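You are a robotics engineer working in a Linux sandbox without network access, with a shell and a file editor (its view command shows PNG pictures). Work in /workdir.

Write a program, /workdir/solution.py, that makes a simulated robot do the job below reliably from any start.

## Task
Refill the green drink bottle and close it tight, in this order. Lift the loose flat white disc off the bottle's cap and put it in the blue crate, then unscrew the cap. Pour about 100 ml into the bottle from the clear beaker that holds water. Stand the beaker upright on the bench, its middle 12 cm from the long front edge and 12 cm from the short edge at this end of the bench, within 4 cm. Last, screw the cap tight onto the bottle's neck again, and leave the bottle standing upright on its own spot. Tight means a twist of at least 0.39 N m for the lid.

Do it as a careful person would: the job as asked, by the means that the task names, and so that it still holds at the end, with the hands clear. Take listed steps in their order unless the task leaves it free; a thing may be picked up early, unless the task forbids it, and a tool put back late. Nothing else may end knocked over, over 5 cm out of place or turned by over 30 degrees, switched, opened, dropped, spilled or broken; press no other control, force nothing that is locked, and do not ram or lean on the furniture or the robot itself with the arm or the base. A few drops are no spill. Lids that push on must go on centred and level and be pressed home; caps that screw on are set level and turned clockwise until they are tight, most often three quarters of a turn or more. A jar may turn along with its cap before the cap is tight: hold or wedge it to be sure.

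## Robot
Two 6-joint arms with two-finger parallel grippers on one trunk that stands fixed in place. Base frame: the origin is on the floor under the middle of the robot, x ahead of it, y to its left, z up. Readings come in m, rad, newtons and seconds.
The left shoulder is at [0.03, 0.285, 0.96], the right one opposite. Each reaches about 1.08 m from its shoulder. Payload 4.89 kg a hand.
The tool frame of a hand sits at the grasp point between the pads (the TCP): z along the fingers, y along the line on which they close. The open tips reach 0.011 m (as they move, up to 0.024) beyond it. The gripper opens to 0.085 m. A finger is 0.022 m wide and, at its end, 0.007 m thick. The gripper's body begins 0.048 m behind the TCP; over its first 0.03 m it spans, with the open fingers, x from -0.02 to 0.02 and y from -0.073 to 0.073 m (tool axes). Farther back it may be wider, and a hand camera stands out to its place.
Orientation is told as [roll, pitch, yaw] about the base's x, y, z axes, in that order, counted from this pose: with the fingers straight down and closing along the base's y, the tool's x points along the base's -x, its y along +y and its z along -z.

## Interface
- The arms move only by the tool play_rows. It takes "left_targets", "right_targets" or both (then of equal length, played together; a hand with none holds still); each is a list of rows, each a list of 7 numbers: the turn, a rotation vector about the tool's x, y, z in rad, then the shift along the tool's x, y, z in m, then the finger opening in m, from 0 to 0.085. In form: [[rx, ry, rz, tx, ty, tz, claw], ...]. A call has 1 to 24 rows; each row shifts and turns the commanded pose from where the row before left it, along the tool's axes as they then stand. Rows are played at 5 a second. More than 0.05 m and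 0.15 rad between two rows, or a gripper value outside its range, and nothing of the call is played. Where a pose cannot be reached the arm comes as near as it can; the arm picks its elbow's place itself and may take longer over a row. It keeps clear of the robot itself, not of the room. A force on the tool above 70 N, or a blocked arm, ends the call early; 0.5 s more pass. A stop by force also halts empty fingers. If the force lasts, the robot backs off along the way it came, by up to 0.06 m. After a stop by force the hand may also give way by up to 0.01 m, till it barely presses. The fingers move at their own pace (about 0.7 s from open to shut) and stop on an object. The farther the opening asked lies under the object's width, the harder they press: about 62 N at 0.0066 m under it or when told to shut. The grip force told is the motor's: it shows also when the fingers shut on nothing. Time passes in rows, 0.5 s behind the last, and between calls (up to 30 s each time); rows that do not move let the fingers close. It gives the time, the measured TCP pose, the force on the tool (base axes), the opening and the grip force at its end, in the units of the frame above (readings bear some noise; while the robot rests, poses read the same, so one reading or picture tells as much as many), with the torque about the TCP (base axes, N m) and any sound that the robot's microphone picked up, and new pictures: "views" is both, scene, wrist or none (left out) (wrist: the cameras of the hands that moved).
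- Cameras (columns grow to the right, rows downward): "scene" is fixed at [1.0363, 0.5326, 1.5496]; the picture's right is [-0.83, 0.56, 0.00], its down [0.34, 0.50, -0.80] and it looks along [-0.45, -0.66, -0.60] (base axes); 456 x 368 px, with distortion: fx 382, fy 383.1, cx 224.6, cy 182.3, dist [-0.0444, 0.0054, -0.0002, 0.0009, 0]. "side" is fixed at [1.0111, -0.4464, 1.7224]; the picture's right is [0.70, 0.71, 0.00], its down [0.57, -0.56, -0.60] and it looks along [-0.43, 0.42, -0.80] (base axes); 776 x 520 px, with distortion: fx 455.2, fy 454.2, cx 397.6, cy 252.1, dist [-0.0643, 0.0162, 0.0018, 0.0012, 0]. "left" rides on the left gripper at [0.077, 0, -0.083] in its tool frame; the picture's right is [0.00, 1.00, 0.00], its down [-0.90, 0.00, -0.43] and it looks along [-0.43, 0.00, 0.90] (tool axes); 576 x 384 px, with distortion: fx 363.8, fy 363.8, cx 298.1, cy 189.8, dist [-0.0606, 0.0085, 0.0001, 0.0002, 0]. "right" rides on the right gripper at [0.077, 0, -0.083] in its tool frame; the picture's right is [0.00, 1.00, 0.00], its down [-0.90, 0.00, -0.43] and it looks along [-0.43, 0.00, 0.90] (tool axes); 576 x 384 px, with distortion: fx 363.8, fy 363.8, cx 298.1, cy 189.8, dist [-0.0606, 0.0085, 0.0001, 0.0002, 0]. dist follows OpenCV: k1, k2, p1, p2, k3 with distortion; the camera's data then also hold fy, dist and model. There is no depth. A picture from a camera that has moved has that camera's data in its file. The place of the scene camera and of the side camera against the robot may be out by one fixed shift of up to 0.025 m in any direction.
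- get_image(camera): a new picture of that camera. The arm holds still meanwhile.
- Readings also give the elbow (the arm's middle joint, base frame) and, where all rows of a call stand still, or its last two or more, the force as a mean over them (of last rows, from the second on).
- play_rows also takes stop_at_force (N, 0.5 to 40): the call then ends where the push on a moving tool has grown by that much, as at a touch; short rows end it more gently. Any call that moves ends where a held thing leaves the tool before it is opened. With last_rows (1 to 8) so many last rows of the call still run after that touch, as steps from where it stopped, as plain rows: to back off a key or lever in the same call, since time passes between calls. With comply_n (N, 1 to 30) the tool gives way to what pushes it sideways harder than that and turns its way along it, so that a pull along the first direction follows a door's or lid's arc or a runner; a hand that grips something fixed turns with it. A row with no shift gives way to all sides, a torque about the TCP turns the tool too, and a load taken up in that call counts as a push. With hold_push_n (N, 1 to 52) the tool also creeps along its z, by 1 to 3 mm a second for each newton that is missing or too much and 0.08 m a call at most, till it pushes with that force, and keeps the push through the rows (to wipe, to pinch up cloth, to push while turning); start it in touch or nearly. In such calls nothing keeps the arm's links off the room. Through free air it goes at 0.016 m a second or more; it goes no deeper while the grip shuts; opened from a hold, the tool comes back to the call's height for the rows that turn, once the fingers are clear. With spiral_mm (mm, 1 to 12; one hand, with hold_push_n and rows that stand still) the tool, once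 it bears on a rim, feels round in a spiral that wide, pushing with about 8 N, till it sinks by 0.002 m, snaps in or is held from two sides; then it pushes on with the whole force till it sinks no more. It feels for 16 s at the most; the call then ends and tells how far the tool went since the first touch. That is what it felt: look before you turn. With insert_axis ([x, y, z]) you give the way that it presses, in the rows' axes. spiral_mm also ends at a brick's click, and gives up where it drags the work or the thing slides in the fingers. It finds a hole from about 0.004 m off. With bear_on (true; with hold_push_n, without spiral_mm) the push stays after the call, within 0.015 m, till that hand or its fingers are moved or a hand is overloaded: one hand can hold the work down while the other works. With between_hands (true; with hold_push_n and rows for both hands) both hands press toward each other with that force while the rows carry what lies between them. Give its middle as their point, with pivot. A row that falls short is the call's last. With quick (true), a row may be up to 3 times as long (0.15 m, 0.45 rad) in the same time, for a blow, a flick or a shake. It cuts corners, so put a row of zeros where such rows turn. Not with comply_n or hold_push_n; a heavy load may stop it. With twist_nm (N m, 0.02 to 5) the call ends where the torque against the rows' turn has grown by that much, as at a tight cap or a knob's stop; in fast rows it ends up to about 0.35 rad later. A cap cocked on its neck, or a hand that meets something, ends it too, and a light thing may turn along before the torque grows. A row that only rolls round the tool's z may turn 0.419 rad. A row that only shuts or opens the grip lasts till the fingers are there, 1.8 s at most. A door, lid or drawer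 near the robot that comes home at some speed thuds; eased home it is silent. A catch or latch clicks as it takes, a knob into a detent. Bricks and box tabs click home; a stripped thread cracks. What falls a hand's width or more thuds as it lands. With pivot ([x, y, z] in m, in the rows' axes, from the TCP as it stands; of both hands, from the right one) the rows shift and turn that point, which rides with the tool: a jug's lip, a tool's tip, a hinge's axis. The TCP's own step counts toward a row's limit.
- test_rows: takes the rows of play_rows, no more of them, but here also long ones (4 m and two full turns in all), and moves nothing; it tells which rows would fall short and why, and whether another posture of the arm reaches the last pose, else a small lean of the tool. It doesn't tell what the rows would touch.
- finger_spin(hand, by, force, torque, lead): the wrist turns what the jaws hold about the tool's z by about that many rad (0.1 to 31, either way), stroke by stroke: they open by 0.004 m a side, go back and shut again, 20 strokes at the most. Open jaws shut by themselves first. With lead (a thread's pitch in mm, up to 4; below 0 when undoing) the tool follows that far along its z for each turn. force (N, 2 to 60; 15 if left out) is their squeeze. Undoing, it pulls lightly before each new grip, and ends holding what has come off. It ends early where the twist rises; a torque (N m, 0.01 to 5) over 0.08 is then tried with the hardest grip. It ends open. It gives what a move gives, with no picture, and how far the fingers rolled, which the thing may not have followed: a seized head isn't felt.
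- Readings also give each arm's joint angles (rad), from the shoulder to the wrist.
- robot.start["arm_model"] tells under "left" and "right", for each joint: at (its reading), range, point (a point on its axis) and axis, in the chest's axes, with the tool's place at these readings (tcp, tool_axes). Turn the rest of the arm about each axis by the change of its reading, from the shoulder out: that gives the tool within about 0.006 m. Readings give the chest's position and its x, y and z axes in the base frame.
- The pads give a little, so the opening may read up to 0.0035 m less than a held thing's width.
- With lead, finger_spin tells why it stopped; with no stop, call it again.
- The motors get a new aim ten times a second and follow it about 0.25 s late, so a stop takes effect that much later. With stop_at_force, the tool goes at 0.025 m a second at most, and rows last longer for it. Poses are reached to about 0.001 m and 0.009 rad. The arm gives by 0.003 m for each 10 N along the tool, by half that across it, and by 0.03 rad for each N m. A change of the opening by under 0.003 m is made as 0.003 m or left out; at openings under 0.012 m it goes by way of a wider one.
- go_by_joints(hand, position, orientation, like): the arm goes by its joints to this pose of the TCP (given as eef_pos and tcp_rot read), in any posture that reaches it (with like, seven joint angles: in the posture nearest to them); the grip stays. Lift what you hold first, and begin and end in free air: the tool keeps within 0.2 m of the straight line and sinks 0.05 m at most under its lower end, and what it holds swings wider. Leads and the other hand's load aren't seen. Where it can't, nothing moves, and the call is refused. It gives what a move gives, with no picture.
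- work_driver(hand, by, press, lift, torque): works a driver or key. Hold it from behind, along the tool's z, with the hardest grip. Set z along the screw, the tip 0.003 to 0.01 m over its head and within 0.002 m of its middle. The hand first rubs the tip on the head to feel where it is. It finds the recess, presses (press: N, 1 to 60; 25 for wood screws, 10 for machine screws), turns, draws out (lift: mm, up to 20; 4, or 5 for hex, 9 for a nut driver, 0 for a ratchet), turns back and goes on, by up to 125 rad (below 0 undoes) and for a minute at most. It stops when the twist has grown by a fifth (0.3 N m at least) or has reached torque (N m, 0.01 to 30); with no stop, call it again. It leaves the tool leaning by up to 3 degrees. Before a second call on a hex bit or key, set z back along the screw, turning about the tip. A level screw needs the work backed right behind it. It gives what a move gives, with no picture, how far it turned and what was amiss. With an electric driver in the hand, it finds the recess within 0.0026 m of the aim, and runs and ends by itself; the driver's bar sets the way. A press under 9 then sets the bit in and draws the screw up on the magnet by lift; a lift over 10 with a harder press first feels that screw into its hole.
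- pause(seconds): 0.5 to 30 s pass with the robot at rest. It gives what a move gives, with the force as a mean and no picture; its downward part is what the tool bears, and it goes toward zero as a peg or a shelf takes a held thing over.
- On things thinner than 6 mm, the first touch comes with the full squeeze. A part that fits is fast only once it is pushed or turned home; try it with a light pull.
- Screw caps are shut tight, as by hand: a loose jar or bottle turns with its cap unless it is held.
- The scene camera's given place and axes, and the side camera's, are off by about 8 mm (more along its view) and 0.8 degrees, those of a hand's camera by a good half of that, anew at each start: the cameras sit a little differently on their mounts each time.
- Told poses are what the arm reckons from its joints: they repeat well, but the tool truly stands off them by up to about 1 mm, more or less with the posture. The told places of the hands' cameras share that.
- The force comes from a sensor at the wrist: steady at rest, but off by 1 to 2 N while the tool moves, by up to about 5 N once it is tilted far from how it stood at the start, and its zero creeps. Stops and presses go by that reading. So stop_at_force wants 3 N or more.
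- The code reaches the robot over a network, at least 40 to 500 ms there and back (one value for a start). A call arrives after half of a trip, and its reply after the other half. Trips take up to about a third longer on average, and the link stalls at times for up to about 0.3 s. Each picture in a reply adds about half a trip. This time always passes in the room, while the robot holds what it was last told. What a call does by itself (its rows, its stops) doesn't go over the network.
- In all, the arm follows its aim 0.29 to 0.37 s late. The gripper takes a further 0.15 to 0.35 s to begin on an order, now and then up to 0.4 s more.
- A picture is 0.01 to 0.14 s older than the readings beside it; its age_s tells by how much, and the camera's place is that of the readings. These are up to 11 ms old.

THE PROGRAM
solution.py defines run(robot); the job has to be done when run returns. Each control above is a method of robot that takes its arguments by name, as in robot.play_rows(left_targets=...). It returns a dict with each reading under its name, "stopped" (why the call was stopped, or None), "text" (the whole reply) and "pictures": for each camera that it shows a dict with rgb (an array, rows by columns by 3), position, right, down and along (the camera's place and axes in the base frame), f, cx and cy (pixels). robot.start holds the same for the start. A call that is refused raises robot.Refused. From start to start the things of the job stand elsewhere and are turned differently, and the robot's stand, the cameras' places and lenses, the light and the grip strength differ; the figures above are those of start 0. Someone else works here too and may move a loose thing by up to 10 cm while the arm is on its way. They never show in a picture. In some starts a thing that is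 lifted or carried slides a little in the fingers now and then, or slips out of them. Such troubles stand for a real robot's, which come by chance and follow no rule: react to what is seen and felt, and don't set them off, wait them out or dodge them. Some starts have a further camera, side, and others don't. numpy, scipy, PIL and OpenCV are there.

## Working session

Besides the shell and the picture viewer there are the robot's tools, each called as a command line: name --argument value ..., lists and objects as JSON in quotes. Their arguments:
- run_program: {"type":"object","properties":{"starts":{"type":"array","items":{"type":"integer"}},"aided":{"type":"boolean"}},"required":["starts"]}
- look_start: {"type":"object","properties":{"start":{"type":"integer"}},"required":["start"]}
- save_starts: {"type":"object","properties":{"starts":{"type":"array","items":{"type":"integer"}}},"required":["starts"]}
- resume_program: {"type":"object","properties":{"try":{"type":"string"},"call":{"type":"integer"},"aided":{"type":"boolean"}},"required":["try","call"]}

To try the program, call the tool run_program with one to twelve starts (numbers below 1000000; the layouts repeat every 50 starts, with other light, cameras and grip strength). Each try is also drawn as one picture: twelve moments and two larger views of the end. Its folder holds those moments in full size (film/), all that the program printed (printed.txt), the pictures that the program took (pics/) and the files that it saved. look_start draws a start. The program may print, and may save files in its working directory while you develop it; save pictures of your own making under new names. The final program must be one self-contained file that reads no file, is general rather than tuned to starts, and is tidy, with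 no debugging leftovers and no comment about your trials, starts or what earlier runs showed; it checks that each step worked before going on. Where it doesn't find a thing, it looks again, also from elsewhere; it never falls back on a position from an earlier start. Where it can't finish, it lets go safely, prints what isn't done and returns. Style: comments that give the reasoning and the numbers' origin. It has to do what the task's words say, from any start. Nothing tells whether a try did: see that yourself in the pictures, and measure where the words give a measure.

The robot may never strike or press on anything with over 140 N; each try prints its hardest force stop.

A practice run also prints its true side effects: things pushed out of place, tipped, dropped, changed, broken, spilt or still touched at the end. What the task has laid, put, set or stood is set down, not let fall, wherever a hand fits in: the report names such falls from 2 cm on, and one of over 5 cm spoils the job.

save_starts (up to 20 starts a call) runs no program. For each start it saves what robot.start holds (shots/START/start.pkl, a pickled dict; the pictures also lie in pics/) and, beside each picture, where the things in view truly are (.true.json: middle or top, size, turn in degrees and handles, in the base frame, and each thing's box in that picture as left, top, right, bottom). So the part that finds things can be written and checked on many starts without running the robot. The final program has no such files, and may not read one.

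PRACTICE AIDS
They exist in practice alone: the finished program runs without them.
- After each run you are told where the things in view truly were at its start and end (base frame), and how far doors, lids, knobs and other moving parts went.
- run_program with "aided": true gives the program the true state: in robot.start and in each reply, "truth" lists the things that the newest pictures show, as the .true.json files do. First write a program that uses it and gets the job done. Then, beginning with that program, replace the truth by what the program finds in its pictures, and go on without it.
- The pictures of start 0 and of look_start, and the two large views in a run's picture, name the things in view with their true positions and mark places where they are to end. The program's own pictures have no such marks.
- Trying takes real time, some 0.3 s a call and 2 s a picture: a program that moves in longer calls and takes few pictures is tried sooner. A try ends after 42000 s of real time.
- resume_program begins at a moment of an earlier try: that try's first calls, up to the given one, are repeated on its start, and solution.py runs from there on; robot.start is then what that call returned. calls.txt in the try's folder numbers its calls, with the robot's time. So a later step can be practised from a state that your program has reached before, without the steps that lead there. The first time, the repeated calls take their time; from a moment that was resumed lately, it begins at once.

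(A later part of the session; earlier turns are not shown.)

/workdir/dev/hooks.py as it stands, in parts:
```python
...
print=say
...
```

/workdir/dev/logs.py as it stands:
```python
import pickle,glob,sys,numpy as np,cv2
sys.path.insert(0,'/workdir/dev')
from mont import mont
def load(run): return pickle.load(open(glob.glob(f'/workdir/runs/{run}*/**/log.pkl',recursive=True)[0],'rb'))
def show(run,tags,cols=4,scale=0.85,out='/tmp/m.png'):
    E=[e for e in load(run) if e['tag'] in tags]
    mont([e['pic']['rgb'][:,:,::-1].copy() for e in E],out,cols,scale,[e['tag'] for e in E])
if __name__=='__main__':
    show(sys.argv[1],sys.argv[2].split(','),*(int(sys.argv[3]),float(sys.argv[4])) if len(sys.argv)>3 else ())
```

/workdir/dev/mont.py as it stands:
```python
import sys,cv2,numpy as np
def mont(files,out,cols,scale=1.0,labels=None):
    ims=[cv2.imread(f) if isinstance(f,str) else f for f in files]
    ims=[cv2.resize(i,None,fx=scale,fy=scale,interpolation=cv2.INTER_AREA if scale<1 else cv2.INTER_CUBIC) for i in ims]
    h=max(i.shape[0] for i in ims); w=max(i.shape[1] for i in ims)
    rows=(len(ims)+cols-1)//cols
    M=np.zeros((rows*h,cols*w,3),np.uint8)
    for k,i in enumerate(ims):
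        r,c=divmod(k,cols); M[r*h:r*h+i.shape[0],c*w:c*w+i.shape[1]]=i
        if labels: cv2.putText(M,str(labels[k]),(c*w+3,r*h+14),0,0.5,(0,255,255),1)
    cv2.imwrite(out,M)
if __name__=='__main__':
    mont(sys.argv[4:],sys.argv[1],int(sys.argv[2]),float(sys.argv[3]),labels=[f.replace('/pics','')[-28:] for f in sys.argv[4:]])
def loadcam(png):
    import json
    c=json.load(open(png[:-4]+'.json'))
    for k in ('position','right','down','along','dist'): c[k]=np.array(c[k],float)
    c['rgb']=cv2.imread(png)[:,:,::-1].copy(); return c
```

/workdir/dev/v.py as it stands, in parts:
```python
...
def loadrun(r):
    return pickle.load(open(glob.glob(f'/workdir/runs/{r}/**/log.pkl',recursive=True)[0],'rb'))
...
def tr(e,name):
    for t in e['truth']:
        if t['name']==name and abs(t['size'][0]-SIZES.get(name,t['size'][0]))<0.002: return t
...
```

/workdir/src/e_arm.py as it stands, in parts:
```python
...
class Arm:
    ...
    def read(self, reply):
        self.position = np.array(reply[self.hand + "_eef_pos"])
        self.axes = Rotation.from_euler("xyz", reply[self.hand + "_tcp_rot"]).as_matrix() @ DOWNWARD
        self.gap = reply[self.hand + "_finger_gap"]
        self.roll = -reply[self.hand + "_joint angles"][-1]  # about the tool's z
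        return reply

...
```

run_program --starts '[22,27]' --aided true

```text
start 22: the program ran to its end; ended at 348 s after 190 calls; force stops 0; side effects: none; picture: runs/028_start22/film.png
truly, at the start (base frame, m): plastic lid middle [0.96, -0.015, 1.014], turned -90.0 degrees; sample crate middle [0.656, -0.071, 0.83], turned -11.0 degrees; drink bottle middle [0.96, -0.015, 0.892], turned -35.0 degrees; beaker middle [0.793, 0.322, 0.841], turned -25.0 degrees; lab bench middle [1.027, -1.515, 0.39], turned -90.0 degrees
truly, at the end (base frame, m): plastic lid middle [0.671, -0.133, 0.789], turned -125.0 degrees; sample crate middle [0.656, -0.071, 0.83], turned -11.0 degrees; drink bottle middle [0.962, -0.015, 0.892], turned -39.0 degrees; beaker middle [0.669, 0.246, 0.841], turned -31.0 degrees; lab bench middle [1.027, -1.515, 0.39], turned -90.0 degrees; lid middle [0.962, -0.015, 1.0], turned 36.0 degrees; sample bag middle [0.711, -0.005, 0.836], turned 79.0 degrees; sample bag middle [0.691, 0.011, 0.842], turned 79.0 degrees; sample bag middle [0.678, 0.007, 0.837], turned 79.0 degrees; sample bag middle [0.654, 0.006, 0.845], turned 79.0 degrees; sample bag middle [0.643, 0.02, 0.841], turned 79.0 degrees; sample bag middle [0.62, 0.018, 0.848], turned 79.0 degrees; sample bag middle [0.605, 0.015, 0.845], turned 79.0 degrees; silica gel packet middle [0.904, -0.312, 0.783], turned -84.0 degrees; test order form middle [0.824, -0.36, 0.78], its own corners [[0.793, -0.464, 0.78], [0.912, -0.423, 0.78], [0.854, -0.257, 0.78], [0.736, -0.297, 0.78]], 100% lying open; lid middle [1.102, -0.197, 0.86], turned -90.0 degrees
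 211.7 STROKE of 100 water 348 onset 50.0
 232.3 POURED gone 94

start 27: the program ran to its end; ended at 321 s after 169 calls; force stops 0; side effects: none; picture: runs/028_start27/film.png
truly, at the start (base frame, m): plastic lid middle [0.91, -0.115, 1.014], turned -90.0 degrees; sample crate middle [0.671, -0.221, 0.83], turned -99.0 degrees; drink bottle middle [0.91, -0.115, 0.892], turned -35.0 degrees; beaker middle [0.551, 0.045, 0.841], turned 131.0 degrees; lab bench middle [0.977, -1.615, 0.39], turned -90.0 degrees
truly, at the end (base frame, m): plastic lid middle [0.619, -0.182, 0.789], turned -34.0 degrees; sample crate middle [0.671, -0.221, 0.83], turned -99.0 degrees; drink bottle middle [0.911, -0.115, 0.892], turned -37.0 degrees; beaker middle [0.618, 0.147, 0.841], turned 131.0 degrees; lab bench middle [0.977, -1.615, 0.39], turned -90.0 degrees; lid middle [0.911, -0.115, 1.0], turned 35.0 degrees; sample bag middle [0.748, -0.217, 0.845], turned -9.0 degrees; sample bag middle [0.76, -0.182, 0.848], turned -9.0 degrees; sample bag middle [0.754, -0.253, 0.842], turned -9.0 degrees; sample bag middle [0.762, -0.205, 0.841], turned -9.0 degrees; sample bag middle [0.75, -0.241, 0.837], turned -9.0 degrees; sample bag middle [0.756, -0.167, 0.845], turned -9.0 degrees; sample bag middle [0.739, -0.274, 0.836], turned -9.0 degrees; silica gel packet middle [0.854, -0.412, 0.783], turned -84.0 degrees; test order form middle [0.774, -0.46, 0.78], its own corners [[0.743, -0.564, 0.78], [0.862, -0.523, 0.78], [0.804, -0.357, 0.78], [0.686, -0.397, 0.78]], 100% lying open; lid middle [1.052, -0.297, 0.86], turned -90.0 degrees
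 198.2 STROKE of 100 water 312 onset 54.0
 215.3 POURED gone 101
```

```bash
cd /workdir && cut -c1-230 runs/028_start22/log.txt | sed -n 18,200p
```

```text
  87.5    cap_lift -0.1
  91.3    find unscrew CAP_TOP [ 0.6  0.2 -0.3] 0.94
 131.1    unscrew/<genexpr>/spin finger_spin {'hand': 'left', 'by': -12, 'force': 40, 'lead': -4} it has come off its thread and is still held p [ 580.6  100.1 1169.1] F [0.2, 0.4, 0.6] M -0.01 -6.475
 146.4    held lay_cap cap 0.98 moved [-0.   0.2  0.3] [-0.9  0.8  0. ] err [-0.9 -0.3  0.1] tilt 1.2 0
 148.8    held lay_cap cap 1.0 moved [ 0.  0. -0.] [0.  0.1 0. ] err [-0.   0.1  0.3] tilt 0.3 1
 153.5    lay_cap play_rows {'stop_at_force': 4} stopped in row 7 (left hand): the force on the tool changed  p [778.7 186.5 803.8] F [-0.3, 0.1, 1.4] M 0.02 
 163.7    find pour/pick_beaker/locate_beaker GLASS [939.4 171.  780. ] 1.0
 163.7    find pour/pick_beaker/locate_beaker BEAKER [ 0.6  1.  -0. ] 0.79
 168.0    find pour/pick_beaker BEAKER [ 0.5  0.1 -1.7] 0.88
 170.1    find pour/pick_beaker BEAKER [-0.   0.4 -1.6] 0.84
 178.2    held pour/pick_beaker/gauge beaker 0.85 moved [ 0.9  0.8 -1.4] [0.3 0.  0. ] err [ 0.1 -0.6 -0.1] tilt 0.3 0
 191.2    held pour/pour_once beaker 0.86 moved [0.3 0.  0.2] [0.3 0.2 0. ] err [-0.3  0.1 -0.3] tilt 25.2 25
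 198.5    held pour/pour_once/present_bottle bottle 0.87 moved [-1.4  0.   0.6] [1.3 0.2 4.3] err [-0.9  0.2 -0.5] tilt 13.7 14
 200.9    held pour/pour_once/present_bottle bottle 0.9 moved [ 0. -0. -0.] [-0.   0.1  0. ] err [-0.7  0.7  0.1] tilt 11.9 12
 206.1    held pour/pour_once/stroke beaker 0.86 moved [ 0.2  0.1 -0.2] [ 0.1 -0.1 -0. ] err [-0.3  0.4 -0.3] tilt 41.0 41
 211.7 STROKE of 100 water 348 onset 50.0
 230.6    held pour/hold_over_goal beaker 0.81 moved [-0.  -0.9  7.1] [-1.6  0.9  0.1] err [-0.  -0.1  0.2] tilt 2.1 2
 232.3    held pour/hold_over_goal beaker 0.79 moved [ 0.1  0.  -0.1] [0.1 0.  0. ] err [ 0.4 -0.3 -0. ] tilt 0.4 1
 232.3    held pour/gauge beaker 0.82 moved [ 0.  0. -0.] [0. 0. 0.] err [ 0.4 -0.3 -0. ] tilt 0.4 1
 232.3 POURED gone 94
 236.4    held stand_beaker/hold_over_goal beaker 0.79 moved [-0.  -0.1 -0. ] [-0. -0. -0.] err [ 0.4 -0.7  0.4] tilt 0.2 0
 241.5    stand_beaker play_rows {'stop_at_force': 3} stopped in row 8 (left hand): the force on the tool changed  p [696.7 214.7 901.2] F [0.6, 0.5, -2.1] M 0.03 
 246.7    find stand_beaker BEAKER [ 0.5  0.7 -0.7] 0.75
 252.2    find seat_cap/pick_cap CAP [-0.2  1.2  0. ] 0.97
 254.6    find seat_cap/pick_cap CAP [-0.1  1.   0. ] 0.98
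 256.8    find seat_cap/pick_cap CAP [-0.3  1.   0.1] 0.88
 277.9    held seat_cap/present_bottle bottle 0.84 moved [-0. -0. -0.] [ 0.  -0.   0.1] err [-0.9  0.  -0.4] tilt 0.2 0
 280.2    held seat_cap cap 0.95 moved [ 0.5 -0.5 -5.1] [-0.3  1.   0. ] err [-0.8  0.4  0.6] tilt 1.2 0
 281.7    held seat_cap cap 0.97 moved [ 0.1 -0.  -0.1] [-0.1  0.   0. ] err [-0.7 -0.5  0.8] tilt 0.4 1
 285.1    seat_cap play_rows {'stop_at_force': 4} stopped in row 6 (left hand): the force on the tool changed  p [ 580.3  100.2 1158.6] F [0.4, 0.1, 0.9] M 0.01 
 290.2    seat_cap play_rows {'hold_push_n': 6, 'twist_nm': 0.15} None p [ 578.7   99.4 1156.1] F [2.5, -1.9, 5.7] M 0.03 
 309.8    tighten/tight/spin finger_spin {'hand': 'left', 'by': 8, 'force': 30, 'lead': 4, 'torque': 0.55} the twist at the wrist rose to the torque asked for p [ 580.    99.4 1159.1] F [-0.7, 0.0, -0.6] M -0.01 1.082
 313.1    tighten/tight play_rows {'twist_nm': 0.5} stopped in row 4 (left hand): the torque grew by the amount  p [ 580.3   99.3 1159.2] F [0.2, 0.1, -0.2] M 0.23 
 322.5    held tighten bottle 0.89 moved [ 0.1 -0.1 -0.2] [ 0.  -0.1  0. ] err [-0.   1.   0.8] tilt 0.1 1
 322.5    cap_lift 0.0
 330.9    held stand_bottle bottle 0.74 moved [-0.1 -0.   2.4] [0.  0.  0.1] err [-0.1  0.8  0.1] tilt 0.2 0
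 333.8    held stand_bottle bottle 0.68 moved [-0.  0. -0.] [ 0. -0.  0.] err [-0.7  0.6 -0.1] tilt 0.6 1
 338.8    stand_bottle play_rows {'stop_at_force': 4} stopped in row 8 (right hand): the force on the tool changed p [958.2 -16.  925.8] F [-1.2, -1.4, -0.9] M 0.08 
 345.6    find stand_bottle LABEL [0.7 0.9 0.4] 0.92
```

View /workdir/runs/028_start22/film.png

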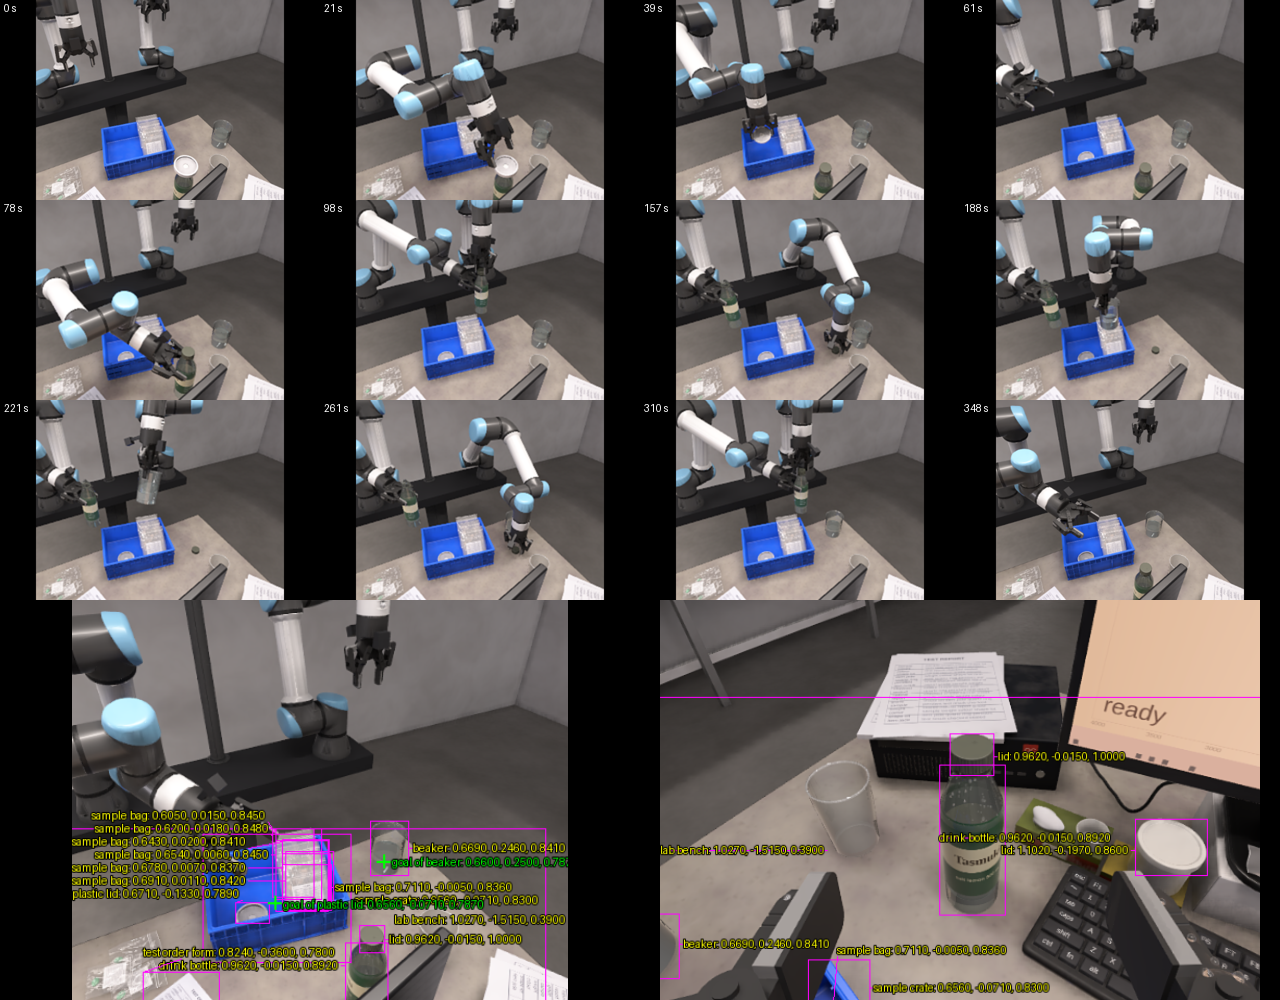

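```bash
cd /workdir && cat > /tmp/yaw.py <<'EOF'
exec(open('/workdir/dev/v.py').read())
for r in sys.argv[1:]:
    L=loadrun(r); out=[]
    for e in L:
        c,b=tr(e,'lid'),tr(e,'drink bottle')
        if c and b and abs(c['centre'][2]-b['centre'][2]-0.108)<0.004: out.append((e['tag'][:12],round((c['yaw']-b['yaw'])%360),round(1000*(c['centre'][2]-b['centre'][2]))))
    print(r,out[:2],out[-3:])
EOF
python3 /tmp/yaw.py 028_start22 028_start27 021_start4 021_start9 021_start11
cat > /tmp/drops.py <<'EOF'
exec(open('/workdir/dev/v.py').read())
ims=[]
for r in sys.argv[1:]:
    for e in loadrun(r):
        if e['tag'].endswith('stroke') and e['cam']=='right':
            ims.append((255*(np.asarray(e['pic']['rgb'])[:,:,::-1]/255.)**0.7).astype(np.uint8))
W=2 if len(ims)<5 else 4
if W==4: ims=[cv2.resize(i[:,96:480],None,fx=.85,fy=.85,interpolation=cv2.INTER_AREA) for i in ims]
while len(ims)%W: ims.append(ims[0]*0)
cv2.imwrite('/tmp/drops.png',np.vstack([np.hstack(ims[k:k+W]) for k in range(0,len(ims),W)]))
EOF
python3 /tmp/drops.py 028_start22 028_start27
```

```text
028_start22 [('disc_to_crat', 0, 108), ('pick_bottle', 0, 108)] [('stand_bottle', 75, 108), ('stand_bottle', 75, 108), ('stand_bottle', 75, 108)]
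028_start27 [('survey', 0, 108), ('disc_to_crat', 0, 108)] [('tighten', 72, 108), ('stand_bottle', 73, 108), ('stand_bottle', 72, 108)]
021_start4 [('disc_to_crat', 0, 108), ('pick_bottle', 0, 108)] [('tighten', 113, 107), ('stand_bottle', 113, 108), ('stand_bottle', 114, 108)]
021_start9 [('disc_to_crat', 0, 108), ('pick_bottle', 0, 108)] [('tighten', 108, 108), ('stand_bottle', 109, 108), ('stand_bottle', 109, 108)]
021_start11 [('survey', 0, 108), ('disc_to_crat', 0, 108)] [('stand_bottle', 117, 107), ('stand_bottle', 118, 108), ('stand_bottle', 118, 108)]Traceback (most recent call last):
  File "/tmp/drops.py", line 10, in <module>
    cv2.imwrite('/tmp/drops.png',np.vstack([np.hstack(ims[k:k+W]) for k in range(0,len(ims),W)]))
                                 ~~~~~~~~~^^^^^^^^^^^^^^^^^^^^^^^^^^^^^^^^^^^^^^^^^^^^^^^^^^^^^^
    return _nx.concatenate(arrs, 0, dtype=dtype, casting=casting)
           ~~~~~~~~~~~~~~~^^^^^^^^^^^^^^^^^^^^^^^^^^^^^^^^^^^^^^^
ValueError: need at least one array to concatenate
```

View /tmp/drops.png

```text
The path /tmp/drops.png does not exist. Please provide a valid path.
```

```bash
cd /workdir && sed -i "s/endswith('stroke')/endswith('pour_once')/" /tmp/drops.py && cp /tmp/drops.py dev/drops.py && python3 dev/drops.py 028_start22 028_start27
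```

```text
(no output)
```

View /tmp/drops.png

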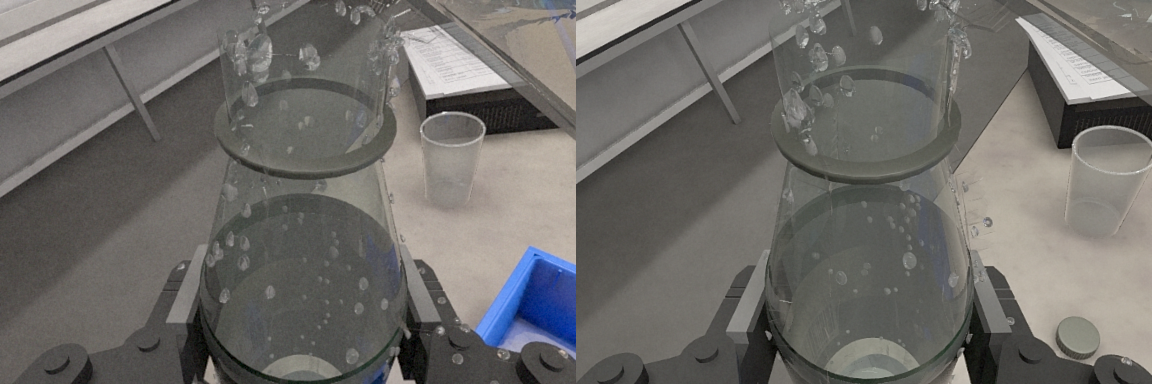

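run_program --starts '[24,25,26,28,29,30,32,34,36,37,38,39]' --aided true

```text
start 24: the program ran to its end; ended at 381 s after 175 calls; force stops 0; side effects: none; picture: runs/029_start24/film.png
truly, at the start (base frame, m): plastic lid middle [0.86, -0.065, 1.014], turned -90.0 degrees; sample crate middle [0.578, -0.097, 0.83], turned -79.0 degrees; drink bottle middle [0.86, -0.065, 0.892], turned -35.0 degrees; beaker middle [0.67, 0.154, 0.841], turned -172.0 degrees; lab bench middle [0.927, -1.565, 0.39], turned -90.0 degrees; sample bag middle [0.66, -0.123, 0.836], turned 11.0 degrees; sample bag middle [0.667, -0.098, 0.842], turned 11.0 degrees
truly, at the end (base frame, m): plastic lid middle [0.515, -0.084, 0.789], turned -17.0 degrees; sample crate middle [0.578, -0.097, 0.83], turned -79.0 degrees; drink bottle middle [0.86, -0.063, 0.892], turned -39.0 degrees; beaker middle [0.57, 0.196, 0.841], turned -169.0 degrees; lab bench middle [0.927, -1.565, 0.39], turned -90.0 degrees; lid middle [0.86, -0.063, 1.0], turned 35.0 degrees; sample bag middle [0.667, -0.098, 0.842], turned 11.0 degrees; sample bag middle [0.66, -0.123, 0.836], turned 11.0 degrees; sample bag middle [0.659, -0.088, 0.837], turned 11.0 degrees; sample bag middle [0.648, -0.066, 0.845], turned 11.0 degrees; sample bag middle [0.657, -0.051, 0.841], turned 11.0 degrees; sample bag middle [0.647, -0.03, 0.848], turned 11.0 degrees; sample bag middle [0.638, -0.017, 0.845], turned 11.0 degrees; silica gel packet middle [0.804, -0.362, 0.783], turned -84.0 degrees; test order form middle [0.724, -0.41, 0.78], its own corners [[0.693, -0.514, 0.78], [0.812, -0.473, 0.78], [0.754, -0.307, 0.78], [0.636, -0.347, 0.78]], 100% lying open; lid middle [1.002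, -0.247, 0.86], turned -90.0 degrees
 232.5 STROKE of 100 water 325 onset 52.6
 254.9 POURED gone 91

start 25: the program ran to its end; ended at 365 s after 177 calls; force stops 0; side effects: none; picture: runs/029_start25/film.png
truly, at the start (base frame, m): plastic lid middle [0.86, -0.015, 1.014], turned -90.0 degrees; sample crate middle [0.577, -0.122, 0.83], turned -97.0 degrees; drink bottle middle [0.86, -0.015, 0.892], turned -35.0 degrees; beaker middle [0.634, 0.326, 0.841], turned -169.0 degrees; lab bench middle [0.927, -1.515, 0.39], turned -90.0 degrees; sample bag middle [0.653, -0.115, 0.845], turned -7.0 degrees; sample bag middle [0.664, -0.08, 0.848], turned -7.0 degrees; sample bag middle [0.661, -0.151, 0.842], turned -7.0 degrees; sample bag middle [0.646, -0.172, 0.836], turned -7.0 degrees; sample bag middle [0.66, -0.065, 0.845], turned -7.0 degrees; sample bag middle [0.657, -0.139, 0.837], turned -7.0 degrees; sample bag middle [0.667, -0.103, 0.841], turned -7.0 degrees
truly, at the end (base frame, m): plastic lid middle [0.523, -0.089, 0.789], turned -31.0 degrees; sample crate middle [0.577, -0.122, 0.83], turned -97.0 degrees; drink bottle middle [0.861, -0.016, 0.892], turned -37.0 degrees; beaker middle [0.57, 0.246, 0.841], turned -170.0 degrees; lab bench middle [0.927, -1.515, 0.39], turned -90.0 degrees; lid middle [0.861, -0.016, 1.0], turned 36.0 degrees; sample bag middle [0.653, -0.115, 0.845], turned -7.0 degrees; sample bag middle [0.664, -0.08, 0.848], turned -7.0 degrees; sample bag middle [0.661, -0.151, 0.842], turned -7.0 degrees; sample bag middle [0.667, -0.103, 0.841], turned -7.0 degrees; sample bag middle [0.657, -0.139, 0.837], turned -7.0 degrees; sample bag middle [0.66, -0.065, 0.845], turned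 -7.0 degrees; sample bag middle [0.646, -0.172, 0.836], turned -7.0 degrees; silica gel packet middle [0.804, -0.312, 0.783], turned -84.0 degrees; test order form middle [0.724, -0.36, 0.78], its own corners [[0.693, -0.464, 0.78], [0.812, -0.423, 0.78], [0.754, -0.257, 0.78], [0.636, -0.297, 0.78]], 100% lying open; lid middle [1.002, -0.197, 0.86], turned -90.0 degrees
truly, parts that move: left gas strut turns from -40 (shut) to 25 (open) degrees: -0 at the start, -0 to -0 on the way, -0 at the end; left strut rod slides from -10 (shut) to 135 (open) mm: 0.2 at the start, 0.2 to 0.2 on the way, 0.2 at the end
 225.3 STROKE of 100 water 259 onset 58.9
 246.4 POURED gone 101

start 26: the program ran to its end; ended at 319 s after 170 calls; force stops 0; side effects: none; picture: runs/029_start26/film.png
truly, at the start (base frame, m): plastic lid middle [0.91, -0.064, 1.014], turned -90.0 degrees; sample crate middle [0.661, -0.074, 0.83], turned 86.0 degrees; drink bottle middle [0.91, -0.064, 0.892], turned -35.0 degrees; beaker middle [0.684, 0.254, 0.841], turned 117.0 degrees; lab bench middle [0.977, -1.565, 0.39], turned -90.0 degrees
truly, at the end (base frame, m): plastic lid middle [0.72, -0.049, 0.789], turned -28.0 degrees; sample crate middle [0.661, -0.074, 0.83], turned 86.0 degrees; drink bottle middle [0.911, -0.064, 0.892], turned -39.0 degrees; beaker middle [0.62, 0.196, 0.841], turned 119.0 degrees; lab bench middle [0.977, -1.565, 0.39], turned -90.0 degrees; lid middle [0.911, -0.064, 1.0], turned 36.0 degrees; sample bag middle [0.581, -0.135, 0.845], turned 176.0 degrees; sample bag middle [0.576, -0.121, 0.848], turned 176.0 degrees; sample bag middle [0.585, -0.085, 0.845], turned 176.0 degrees; sample bag middle [0.572,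 -0.098, 0.841], turned 176.0 degrees; sample bag middle [0.581, -0.061, 0.837], turned 176.0 degrees; sample bag middle [0.576, -0.049, 0.842], turned 176.0 degrees; sample bag middle [0.589, -0.027, 0.836], turned 176.0 degrees; silica gel packet middle [0.854, -0.362, 0.783], turned -84.0 degrees; test order form middle [0.774, -0.41, 0.78], its own corners [[0.744, -0.514, 0.78], [0.862, -0.473, 0.78], [0.804, -0.306, 0.78], [0.686, -0.347, 0.78]], 100% lying open; lid middle [1.052, -0.247, 0.86], turned -90.0 degrees
 193.1 STROKE of 100 water 332 onset 51.8
 210.2 POURED gone 102

start 28: the program ran to its end; ended at 334 s after 170 calls; force stops 0; side effects: none; picture: runs/029_start28/film.png
truly, at the start (base frame, m): plastic lid middle [0.91, -0.114, 1.014], turned -90.0 degrees; sample crate middle [0.609, -0.125, 0.83], turned -12.0 degrees; drink bottle middle [0.91, -0.114, 0.892], turned -35.0 degrees; beaker middle [0.818, 0.203, 0.841], turned -136.0 degrees; lab bench middle [0.977, -1.615, 0.39], turned -90.0 degrees
truly, at the end (base frame, m): plastic lid middle [0.625, -0.186, 0.789], turned -126.0 degrees; sample crate middle [0.609, -0.125, 0.83], turned -12.0 degrees; drink bottle middle [0.911, -0.116, 0.892], turned -37.0 degrees; beaker middle [0.619, 0.145, 0.841], turned -135.0 degrees; lab bench middle [0.977, -1.615, 0.39], turned -90.0 degrees; lid middle [0.911, -0.116, 1.0], turned 35.0 degrees; sample bag middle [0.665, -0.06, 0.836], turned 78.0 degrees; sample bag middle [0.646, -0.044, 0.842], turned 78.0 degrees; sample bag middle [0.633, -0.047, 0.837], turned 78.0 degrees; sample bag middle [0.609, -0.048, 0.845], turned 78.0 degrees; sample bag middle [0.598, -0.034, 0.841], turned 78.0 degrees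; sample bag middle [0.575, -0.035, 0.848], turned 78.0 degrees; sample bag middle [0.56, -0.038, 0.845], turned 78.0 degrees; silica gel packet middle [0.854, -0.412, 0.783], turned -84.0 degrees; test order form middle [0.774, -0.46, 0.78], its own corners [[0.744, -0.564, 0.78], [0.862, -0.523, 0.78], [0.804, -0.356, 0.78], [0.686, -0.397, 0.78]], 100% lying open; lid middle [1.052, -0.297, 0.86], turned -90.0 degrees
 203.8 STROKE of 100 water 300 onset 55.2
 222.4 POURED gone 99

start 29: the program ran to its end; ended at 326 s after 175 calls; force stops 0; side effects: none; picture: runs/029_start29/film.png
truly, at the start (base frame, m): plastic lid middle [0.86, -0.014, 1.014], turned -90.0 degrees; sample crate middle [0.6, -0.101, 0.83], turned -96.0 degrees; drink bottle middle [0.86, -0.014, 0.892], turned -35.0 degrees; beaker middle [0.673, 0.29, 0.841], turned 97.0 degrees; lab bench middle [0.927, -1.515, 0.39], turned -90.0 degrees
truly, at the end (base frame, m): plastic lid middle [0.544, -0.064, 0.789], turned -30.0 degrees; sample crate middle [0.6, -0.101, 0.83], turned -96.0 degrees; drink bottle middle [0.86, -0.015, 0.892], turned -38.0 degrees; beaker middle [0.57, 0.246, 0.841], turned 98.0 degrees; lab bench middle [0.927, -1.515, 0.39], turned -90.0 degrees; lid middle [0.86, -0.015, 1.0], turned 36.0 degrees; sample bag middle [0.684, -0.129, 0.842], turned -6.0 degrees; sample bag middle [0.676, -0.093, 0.845], turned -6.0 degrees; sample bag middle [0.686, -0.058, 0.848], turned -6.0 degrees; sample bag middle [0.68, -0.117, 0.837], turned -6.0 degrees; sample bag middle [0.69, -0.081, 0.841], turned -6.0 degrees; sample bag middle [0.67, -0.15, 0.836], turned -6.0 degrees; sample bag middle [0.682, -0.043, 0.845], turned -6.0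 degrees; silica gel packet middle [0.804, -0.312, 0.783], turned -84.0 degrees; test order form middle [0.724, -0.36, 0.78], its own corners [[0.694, -0.464, 0.78], [0.812, -0.423, 0.78], [0.754, -0.256, 0.78], [0.636, -0.297, 0.78]], 100% lying open; lid middle [1.002, -0.197, 0.86], turned -90.0 degrees
truly, parts that move: left gas strut turns from -40 (shut) to 25 (open) degrees: -0 at the start, -0 to -0 on the way, -0 at the end; left strut rod slides from -10 (shut) to 135 (open) mm: 0.2 at the start, 0.2 to 0.2 on the way, 0.2 at the end
 203.1 STROKE of 100 water 297 onset 55.4
 222.0 POURED gone 108

start 30: the program ran to its end; ended at 364 s after 183 calls; force stops 0; side effects: none; picture: runs/029_start30/film.png
truly, at the start (base frame, m): plastic lid middle [0.91, -0.064, 1.014], turned -90.0 degrees; sample crate middle [0.661, -0.107, 0.83], turned 82.0 degrees; drink bottle middle [0.91, -0.064, 0.892], turned -35.0 degrees; beaker middle [0.741, 0.118, 0.841], turned -115.0 degrees; lab bench middle [0.977, -1.565, 0.39], turned -90.0 degrees
truly, at the end (base frame, m): plastic lid middle [0.724, -0.089, 0.789], turned -33.0 degrees; sample crate middle [0.661, -0.107, 0.83], turned 82.0 degrees; drink bottle middle [0.911, -0.065, 0.892], turned -40.0 degrees; beaker middle [0.619, 0.197, 0.841], turned -114.0 degrees; lab bench middle [0.977, -1.565, 0.39], turned -90.0 degrees; lid middle [0.911, -0.065, 1.0], turned -92.0 degrees; sample bag middle [0.578, -0.163, 0.845], turned 172.0 degrees; sample bag middle [0.574, -0.148, 0.848], turned 172.0 degrees; sample bag middle [0.584, -0.113, 0.845], turned 172.0 degrees; sample bag middle [0.571, -0.125, 0.841], turned 172.0 degrees; sample bag middle [0.582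, -0.089, 0.837], turned 172.0 degrees; sample bag middle [0.577, -0.076, 0.842], turned 172.0 degrees; sample bag middle [0.592, -0.056, 0.836], turned 172.0 degrees; silica gel packet middle [0.854, -0.362, 0.783], turned -84.0 degrees; test order form middle [0.774, -0.41, 0.78], its own corners [[0.744, -0.514, 0.78], [0.862, -0.473, 0.78], [0.804, -0.306, 0.78], [0.686, -0.347, 0.78]], 100% lying open; lid middle [1.052, -0.247, 0.86], turned -90.0 degrees
 217.7 STROKE of 100 water 287 onset 56.4
 237.6 POURED gone 100

start 32: the program ran to its end; ended at 331 s after 177 calls; force stops 0; side effects: none; picture: runs/029_start32/film.png
truly, at the start (base frame, m): plastic lid middle [0.91, -0.114, 1.014], turned -90.0 degrees; sample crate middle [0.659, -0.109, 0.83], turned 93.0 degrees; drink bottle middle [0.91, -0.114, 0.892], turned -35.0 degrees; beaker middle [0.706, 0.099, 0.841], turned 14.0 degrees; lab bench middle [0.977, -1.615, 0.39], turned -90.0 degrees
truly, at the end (base frame, m): plastic lid middle [0.716, -0.077, 0.789], turned -20.0 degrees; sample crate middle [0.659, -0.109, 0.83], turned 93.0 degrees; drink bottle middle [0.911, -0.115, 0.892], turned -37.0 degrees; beaker middle [0.621, 0.146, 0.841], turned 14.0 degrees; lab bench middle [0.977, -1.615, 0.39], turned -90.0 degrees; lid middle [0.911, -0.115, 1.0], turned -113.0 degrees; sample bag middle [0.588, -0.18, 0.845], turned -177.0 degrees; sample bag middle [0.581, -0.166, 0.848], turned -177.0 degrees; sample bag middle [0.585, -0.13, 0.845], turned -177.0 degrees; sample bag middle [0.574, -0.144, 0.841], turned -177.0 degrees; sample bag middle [0.578, -0.107, 0.837], turned -177.0 degrees; sample bag middle [0.571, -0.095, 0.842], turned -177.0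 degrees; sample bag middle [0.582, -0.072, 0.836], turned -177.0 degrees; silica gel packet middle [0.854, -0.412, 0.783], turned -84.0 degrees; test order form middle [0.774, -0.46, 0.78], its own corners [[0.744, -0.564, 0.78], [0.862, -0.523, 0.78], [0.804, -0.356, 0.78], [0.686, -0.397, 0.78]], 100% lying open; lid middle [1.052, -0.297, 0.86], turned -90.0 degrees
 208.0 STROKE of 100 water 274 onset 57.6
 225.3 POURED gone 95

start 34: the program ran to its end; ended at 41 s after 23 calls; force stops 0; side effects: none; picture: runs/029_start34/film.png
truly, at the start (base frame, m): plastic lid middle [0.91, -0.015, 1.014], turned -90.0 degrees; sample crate middle [0.658, -0.024, 0.83], turned -93.0 degrees; drink bottle middle [0.91, -0.015, 0.892], turned -35.0 degrees; beaker middle [0.761, 0.166, 0.841], turned -90.0 degrees; lab bench middle [0.977, -1.515, 0.39], turned -90.0 degrees
truly, at the end (base frame, m): plastic lid middle [0.91, -0.015, 1.014], turned -90.0 degrees; sample crate middle [0.658, -0.024, 0.83], turned -93.0 degrees; drink bottle middle [0.91, -0.015, 0.892], turned -35.0 degrees; beaker middle [0.761, 0.166, 0.841], turned -90.0 degrees; lab bench middle [0.977, -1.515, 0.39], turned -90.0 degrees; lid middle [0.91, -0.015, 1.0], turned -35.0 degrees
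  28.1 Stopped: the disc is nowhere to be seen.
  28.1 Not done: put the disc in the crate; unscrew the cap; pour the water; stand the beaker at its goal; screw the cap tight; stand the bottle on its spot.

start 36: the program ran to its end; ended at 375 s after 190 calls; force stops 0; side effects: none; picture: runs/029_start36/film.png
truly, at the start (base frame, m): plastic lid middle [0.91, -0.065, 1.014], turned -90.0 degrees; sample crate middle [0.657, -0.124, 0.83], turned 128.0 degrees; drink bottle middle [0.91, -0.065, 0.892], turned -35.0 degrees; beaker middle [0.682, 0.155, 0.841], turned 100.0 degrees; lab bench middle [0.977, -1.565, 0.39], turned -90.0 degrees; sample bag middle [0.577, -0.163, 0.842], turned -142.0 degrees; sample bag middle [0.572, -0.138, 0.836], turned -142.0 degrees; sample bag middle [0.589, -0.169, 0.837], turned -142.0 degrees; sample bag middle [0.608, -0.183, 0.845], turned -142.0 degrees; sample bag middle [0.607, -0.201, 0.841], turned -142.0 degrees; sample bag middle [0.626, -0.216, 0.848], turned -142.0 degrees; sample bag middle [0.639, -0.223, 0.845], turned -142.0 degrees
truly, at the end (base frame, m): plastic lid middle [0.719, -0.112, 0.789], turned -167.0 degrees; sample crate middle [0.657, -0.124, 0.83], turned 128.0 degrees; drink bottle middle [0.908, -0.07, 0.892], turned -37.0 degrees; beaker middle [0.619, 0.195, 0.841], turned 97.0 degrees; lab bench middle [0.977, -1.565, 0.39], turned -90.0 degrees; lid middle [0.908, -0.07, 1.0], turned -173.0 degrees; sample bag middle [0.639, -0.223, 0.845], turned -142.0 degrees; sample bag middle [0.626, -0.216, 0.848], turned -142.0 degrees; sample bag middle [0.608, -0.183, 0.845], turned -142.0 degrees; sample bag middle [0.607, -0.201, 0.841], turned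 -142.0 degrees; sample bag middle [0.589, -0.169, 0.837], turned -142.0 degrees; sample bag middle [0.577, -0.163, 0.842], turned -142.0 degrees; sample bag middle [0.572, -0.138, 0.836], turned -142.0 degrees; silica gel packet middle [0.854, -0.362, 0.783], turned -84.0 degrees; test order form middle [0.774, -0.41, 0.78], its own corners [[0.743, -0.514, 0.78], [0.862, -0.473, 0.78], [0.804, -0.307, 0.78], [0.686, -0.347, 0.78]], 100% lying open; lid middle [1.052, -0.247, 0.86], turned -90.0 degrees
 217.1 STROKE of 100 water 262 onset 58.6
 236.3 POURED gone 99

start 37: the program ran to its end; ended at 338 s after 175 calls; force stops 0; side effects: none; picture: runs/029_start37/film.png
truly, at the start (base frame, m): plastic lid middle [0.96, -0.065, 1.014], turned -90.0 degrees; sample crate middle [0.739, -0.134, 0.83], turned -14.0 degrees; drink bottle middle [0.96, -0.065, 0.892], turned -35.0 degrees; beaker middle [0.75, 0.2, 0.841], turned -146.0 degrees; lab bench middle [1.027, -1.565, 0.39], turned -90.0 degrees
truly, at the end (base frame, m): plastic lid middle [0.753, -0.198, 0.789], turned -127.0 degrees; sample crate middle [0.739, -0.134, 0.83], turned -14.0 degrees; drink bottle middle [0.959, -0.065, 0.892], turned -37.0 degrees; beaker middle [0.669, 0.197, 0.841], turned -147.0 degrees; lab bench middle [1.027, -1.565, 0.39], turned -90.0 degrees; lid middle [0.959, -0.065, 1.0], turned 37.0 degrees; sample bag middle [0.797, -0.071, 0.836], turned 76.0 degrees; sample bag middle [0.741, -0.057, 0.845], turned 76.0 degrees; sample bag middle [0.778, -0.054, 0.842], turned 76.0 degrees; sample bag middle [0.765, -0.057, 0.837], turned 76.0 degrees; sample bag middle [0.707, -0.043, 0.848], turned 76.0 degrees; sample bag middle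 [0.731, -0.043, 0.841], turned 76.0 degrees; sample bag middle [0.692, -0.046, 0.845], turned 76.0 degrees; silica gel packet middle [0.904, -0.362, 0.783], turned -84.0 degrees; test order form middle [0.824, -0.41, 0.78], its own corners [[0.793, -0.514, 0.78], [0.912, -0.473, 0.78], [0.854, -0.307, 0.78], [0.736, -0.347, 0.78]], 100% lying open; lid middle [1.102, -0.247, 0.86], turned -90.0 degrees
 208.4 STROKE of 100 water 292 onset 55.9
 226.4 POURED gone 96

start 38: the program ran to its end; ended at 323 s after 175 calls; force stops 0; side effects: none; picture: runs/029_start38/film.png
truly, at the start (base frame, m): plastic lid middle [0.91, -0.015, 1.014], turned -90.0 degrees; sample crate middle [0.653, -0.072, 0.83], turned 70.0 degrees; drink bottle middle [0.91, -0.015, 0.892], turned -35.0 degrees; beaker middle [0.755, 0.289, 0.841], turned 4.0 degrees; lab bench middle [0.977, -1.515, 0.39], turned -90.0 degrees
truly, at the end (base frame, m): plastic lid middle [0.718, -0.064, 0.789], turned -44.0 degrees; sample crate middle [0.653, -0.072, 0.83], turned 70.0 degrees; drink bottle middle [0.911, -0.014, 0.892], turned -39.0 degrees; beaker middle [0.618, 0.246, 0.841], turned 4.0 degrees; lab bench middle [0.977, -1.515, 0.39], turned -90.0 degrees; lid middle [0.911, -0.014, 1.0], turned 35.0 degrees; sample bag middle [0.577, -0.062, 0.845], turned 160.0 degrees; sample bag middle [0.56, -0.109, 0.845], turned 160.0 degrees; sample bag middle [0.559, -0.093, 0.848], turned 160.0 degrees; sample bag middle [0.561, -0.07, 0.841], turned 160.0 degrees; sample bag middle [0.579, -0.038, 0.837], turned 160.0 degrees; sample bag middle [0.578, -0.024, 0.842], turned 160.0 degrees; sample bag middle [0.597, -0.007, 0.836], turned 160.0 degrees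; test order form middle [0.774, -0.36, 0.78], its own corners [[0.743, -0.464, 0.78], [0.862, -0.423, 0.78], [0.804, -0.257, 0.78], [0.686, -0.297, 0.78]], 100% lying open; lid middle [1.052, -0.197, 0.86], turned -90.0 degrees; monitor middle [1.134, -0.276, 1.035], turned -90.0 degrees
 202.4 STROKE of 100 water 303 onset 54.9
 221.2 POURED gone 95

start 39: the program ran to its end; ended at 481 s after 232 calls; force stops 0; side effects: none; picture: runs/029_start39/film.png
truly, at the start (base frame, m): plastic lid middle [0.91, -0.114, 1.014], turned -90.0 degrees; sample crate middle [0.646, -0.125, 0.83], turned 152.0 degrees; drink bottle middle [0.91, -0.114, 0.892], turned -35.0 degrees; beaker middle [0.565, 0.218, 0.841], turned -72.0 degrees; lab bench middle [0.977, -1.615, 0.39], turned -90.0 degrees
truly, at the end (base frame, m): plastic lid middle [0.697, -0.087, 0.789], turned -144.0 degrees; sample crate middle [0.646, -0.125, 0.83], turned 152.0 degrees; drink bottle middle [0.911, -0.115, 0.892], turned -40.0 degrees; beaker middle [0.62, 0.146, 0.841], turned -65.0 degrees; lab bench middle [0.977, -1.615, 0.39], turned -90.0 degrees; lid middle [0.911, -0.115, 1.0], turned 36.0 degrees; sample bag middle [0.67, -0.222, 0.845], turned -118.0 degrees; sample bag middle [0.655, -0.221, 0.848], turned -118.0 degrees; sample bag middle [0.632, -0.216, 0.841], turned -118.0 degrees; sample bag middle [0.626, -0.199, 0.845], turned -118.0 degrees; sample bag middle [0.602, -0.193, 0.837], turned -118.0 degrees; sample bag middle [0.589, -0.193, 0.842], turned -118.0 degrees; sample bag middle [0.574, -0.172, 0.836], turned -118.0 degrees; silica gel packet middle [0.854, -0.412, 0.783], turned -84.0 degrees; test order form middle [0.774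, -0.46, 0.78], its own corners [[0.744, -0.564, 0.78], [0.862, -0.523, 0.78], [0.804, -0.356, 0.78], [0.686, -0.397, 0.78]], 100% lying open; lid middle [1.052, -0.297, 0.86], turned -90.0 degrees
 239.9 STROKE of 100 water 334 onset 51.6
 263.2 POURED gone 100
 344.0 Trying again: the cap binds on the neck.
 368.3 Trying again: the cap binds on the neck.
 391.8 Trying again: the cap binds on the neck.
```

```bash
cd /workdir; cut -c1-200 runs/029_start34/log.txt; echo; cut -c1-230 runs/029_start39/log.txt | sed -n '/POURED/,$p'
```

```text
   2.3    crate survey [-3.  -0.4] 87 -93.0
   7.5    corner [508.  365.1 780. ]
   9.6    find survey/locate_beaker GLASS [890.2 170.  780. ] 1.0
   9.6    find survey/locate_beaker BEAKER [-217.9 -100.5   -0. ] 0.61
  15.4    find disc_to_crate/pick_disc COVERED_BOTTLE [-3.2 -0.8  1. ] 0.81
  15.4    find disc_to_crate/pick_disc DISC None 0.64
  15.4    find disc_to_crate/pick_disc DISC None 0.27
  19.2    find disc_to_crate/pick_disc COVERED_BOTTLE [-3.5 -0.7  0.7] 0.81
  19.2    find disc_to_crate/pick_disc DISC None 0.64
  19.2    find disc_to_crate/pick_disc DISC None 0.35
  23.5    find disc_to_crate/pick_disc COVERED_BOTTLE [-3.1 -0.3  1.4] 0.83
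  23.5    find disc_to_crate/pick_disc DISC None 0.71
  23.5    find disc_to_crate/pick_disc DISC None 0.2
  28.1    find disc_to_crate/pick_disc COVERED_BOTTLE [-3.4 -0.8  0.5] 0.81
  28.1    find disc_to_crate/pick_disc DISC None 0.12
  28.1    find disc_to_crate/pick_disc DISC None 0.31
  28.1 Stopped: the disc is nowhere to be seen.
  28.1 Not done: put the disc in the crate; unscrew the cap; pour the water; stand the beaker at its goal; screw the cap tight; stand the bottle on its spot.

 263.2 POURED gone 100
 266.9    held stand_beaker/hold_over_goal beaker 0.84 moved [-0. -0.  0.] [-0. -0. -0.] err [-0.2  0.1  0.3] tilt 0.3 0
 272.8    stand_beaker play_rows {'stop_at_force': 3} stopped in row 8 (left hand): the force on the tool changed  p [646.8 113.4 900.2] F [0.3, -0.9, -2.7] M 0.0 
 278.1    find stand_beaker BEAKER [ 0.8 -0.8 -0.6] 0.82
 285.1    find seat_cap/pick_cap CAP [ 0.9 -1.3  0. ] 0.97
 288.0    find seat_cap/pick_cap CAP [ 1.3 -1.3  0.1] 0.97
 290.8    find seat_cap/pick_cap CAP [ 1.1 -1.   0.2] 0.98
 314.9    held seat_cap/present_bottle bottle 0.73 moved [-0.1  0.  -4. ] [-1.2  0.2 -3.3] err [-0.8 -0.3  1. ] tilt 3.5 3
 317.6    held seat_cap/present_bottle bottle 0.71 moved [-0.  0.  0.] [-0.   0.1 -0. ] err [-1.  -0.1  0.4] tilt 0.2 0
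 321.4    held seat_cap cap 0.93 moved [ 1.   0.6 -3.2] [-0.3  1.   0. ] err [0.  0.7 0.7] tilt 0.6 1
 324.6    held seat_cap cap 0.95 moved [-0.1 -0.   0.1] [0. 0. 0.] err [-0.2  0.7  1.3] tilt 0.1 1
 328.3    seat_cap play_rows {'stop_at_force': 4} stopped in row 5 (left hand): the force on the tool changed  p [ 579.8  101.7 1168.9] F [0.4, -0.2, -0.4] M 0.0 
 333.6    seat_cap play_rows {'hold_push_n': 8, 'spiral_mm': 4} stopped in row 4 (left hand): it sank and bears again, or is p [ 581.8  101.6 1157.1] F [0.5, -0.3, 1.4] M 0.0 
 338.8    seat_cap play_rows {'hold_push_n': 6, 'twist_nm': 0.15} stopped in row 18 (left hand): the torque grew by the amount p [ 582.7   99.2 1154.4] F [3.1, 0.6, 1.6] M -0.02 
 344.0 Trying again: the cap binds on the neck.
 349.4    held seat_cap/present_bottle bottle 0.77 moved [ 0.6 -0.   0. ] [ 0.2 -0.1  0.4] err [-1.2  0.2  0.4] tilt 0.2 0
 353.3    held seat_cap cap 0.9 moved [-0.1  0.  -0. ] [0.1 0.1 0. ] err [-0.7 -0.2  1.3] tilt 0.2 1
 358.6    seat_cap play_rows {'stop_at_force': 4} stopped in row 7 (left hand): the force on the tool changed  p [ 582.7  101.3 1160.4] F [0.9, 0.1, -0.6] M 0.01 
 363.1    seat_cap play_rows {'hold_push_n': 6, 'twist_nm': 0.15} stopped in row 19 (left hand): the torque grew by the amount p [ 582.5   99.3 1157.9] F [0.7, -0.3, 0.7] M -0.07 
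 368.3 Trying again: the cap binds on the neck.
 373.7    held seat_cap/present_bottle bottle 0.76 moved [ 0.4 -0.1 -0.3] [0.2 0.5 0.6] err [-1.1  0.   0.5] tilt 0.6 1
 377.4    held seat_cap cap 0.98 moved [-0.  0. -0.] [0.1 0.1 0. ] err [0.  0.  1.3] tilt 0.2 1
 381.6    seat_cap play_rows {'stop_at_force': 4} stopped in row 7 (left hand): the force on the tool changed  p [ 581.   101.4 1160.2] F [1.1, -0.1, -0.9] M -0.01 
 386.6    seat_cap play_rows {'hold_push_n': 6, 'twist_nm': 0.15} stopped in row 20 (left hand): the torque grew by the amount p [ 581.1   98.7 1158.2] F [0.0, -1.3, 0.6] M -0.04 
 391.8 Trying again: the cap binds on the neck.
 397.2    held seat_cap/present_bottle bottle 0.76 moved [ 0.  0. -0.] [-0.1 -0.1 -0.2] err [-0.8 -0.2  0.3] tilt 0.4 0
 400.0    held seat_cap cap 0.93 moved [-0.  0.  0.] [-0.  0.  0.] err [0.  0.9 1. ] tilt 0.3 1
 403.7    seat_cap play_rows {'stop_at_force': 4} stopped in row 5 (left hand): the force on the tool changed  p [ 581.1  100.  1169.4] F [0.4, -0.1, 0.6] M -0.03 
 413.4    seat_cap play_rows {'hold_push_n': 8, 'spiral_mm': 4} stopped in row 4 (left hand): it sank and bears again, or is p [ 582.6  101.1 1157.7] F [0.7, 0.3, 1.9] M -0.02 
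 418.7    seat_cap play_rows {'hold_push_n': 6, 'twist_nm': 0.15} None p [ 582.1   99.1 1154. ] F [0.8, -0.7, 5.6] M 0.02 
 438.6    tighten/tight/spin finger_spin {'hand': 'left', 'by': 8, 'force': 30, 'lead': 4, 'torque': 0.55} the twist at the wrist rose to the torque asked for p [ 581.6   99.4 1155.1] F [0.4, -0.3, -0.4] M -0.03 1.065
 442.2    tighten/tight play_rows {'twist_nm': 0.5} stopped in row 4 (left hand): the torque grew by the amount  p [ 581.8   99.4 1155. ] F [0.8, -0.1, -0.1] M 0.06 
 452.3    held tighten bottle 0.73 moved [ 0.2  0.  -0. ] [0.1 0.  0.4] err [-0.9  0.7  4.5] tilt 0.3 1
 452.3    cap_lift -0.2
 462.6    held stand_bottle bottle 0.56 moved [-1.9  0.2 -2.8] [-1.1 -0.7 -2.7] err [-0.5 -0.3 -0. ] tilt 2.9 3
 465.0    held stand_bottle bottle 0.54 moved [ 0.3 -0.  -0.4] [-0.  -0.1 -0.1] err [-0.6 -0.1 -0.1] tilt 0.4 0
 471.0    stand_bottle play_rows {'stop_at_force': 4} stopped in row 7 (right hand): the force on the tool changed p [ 915.4 -111.2  923.9] F [-2.4, 0.5, 1.4] M -0.25 
 478.6    find stand_bottle LABEL [-0.3 -0.6  0.6] 0.93
```

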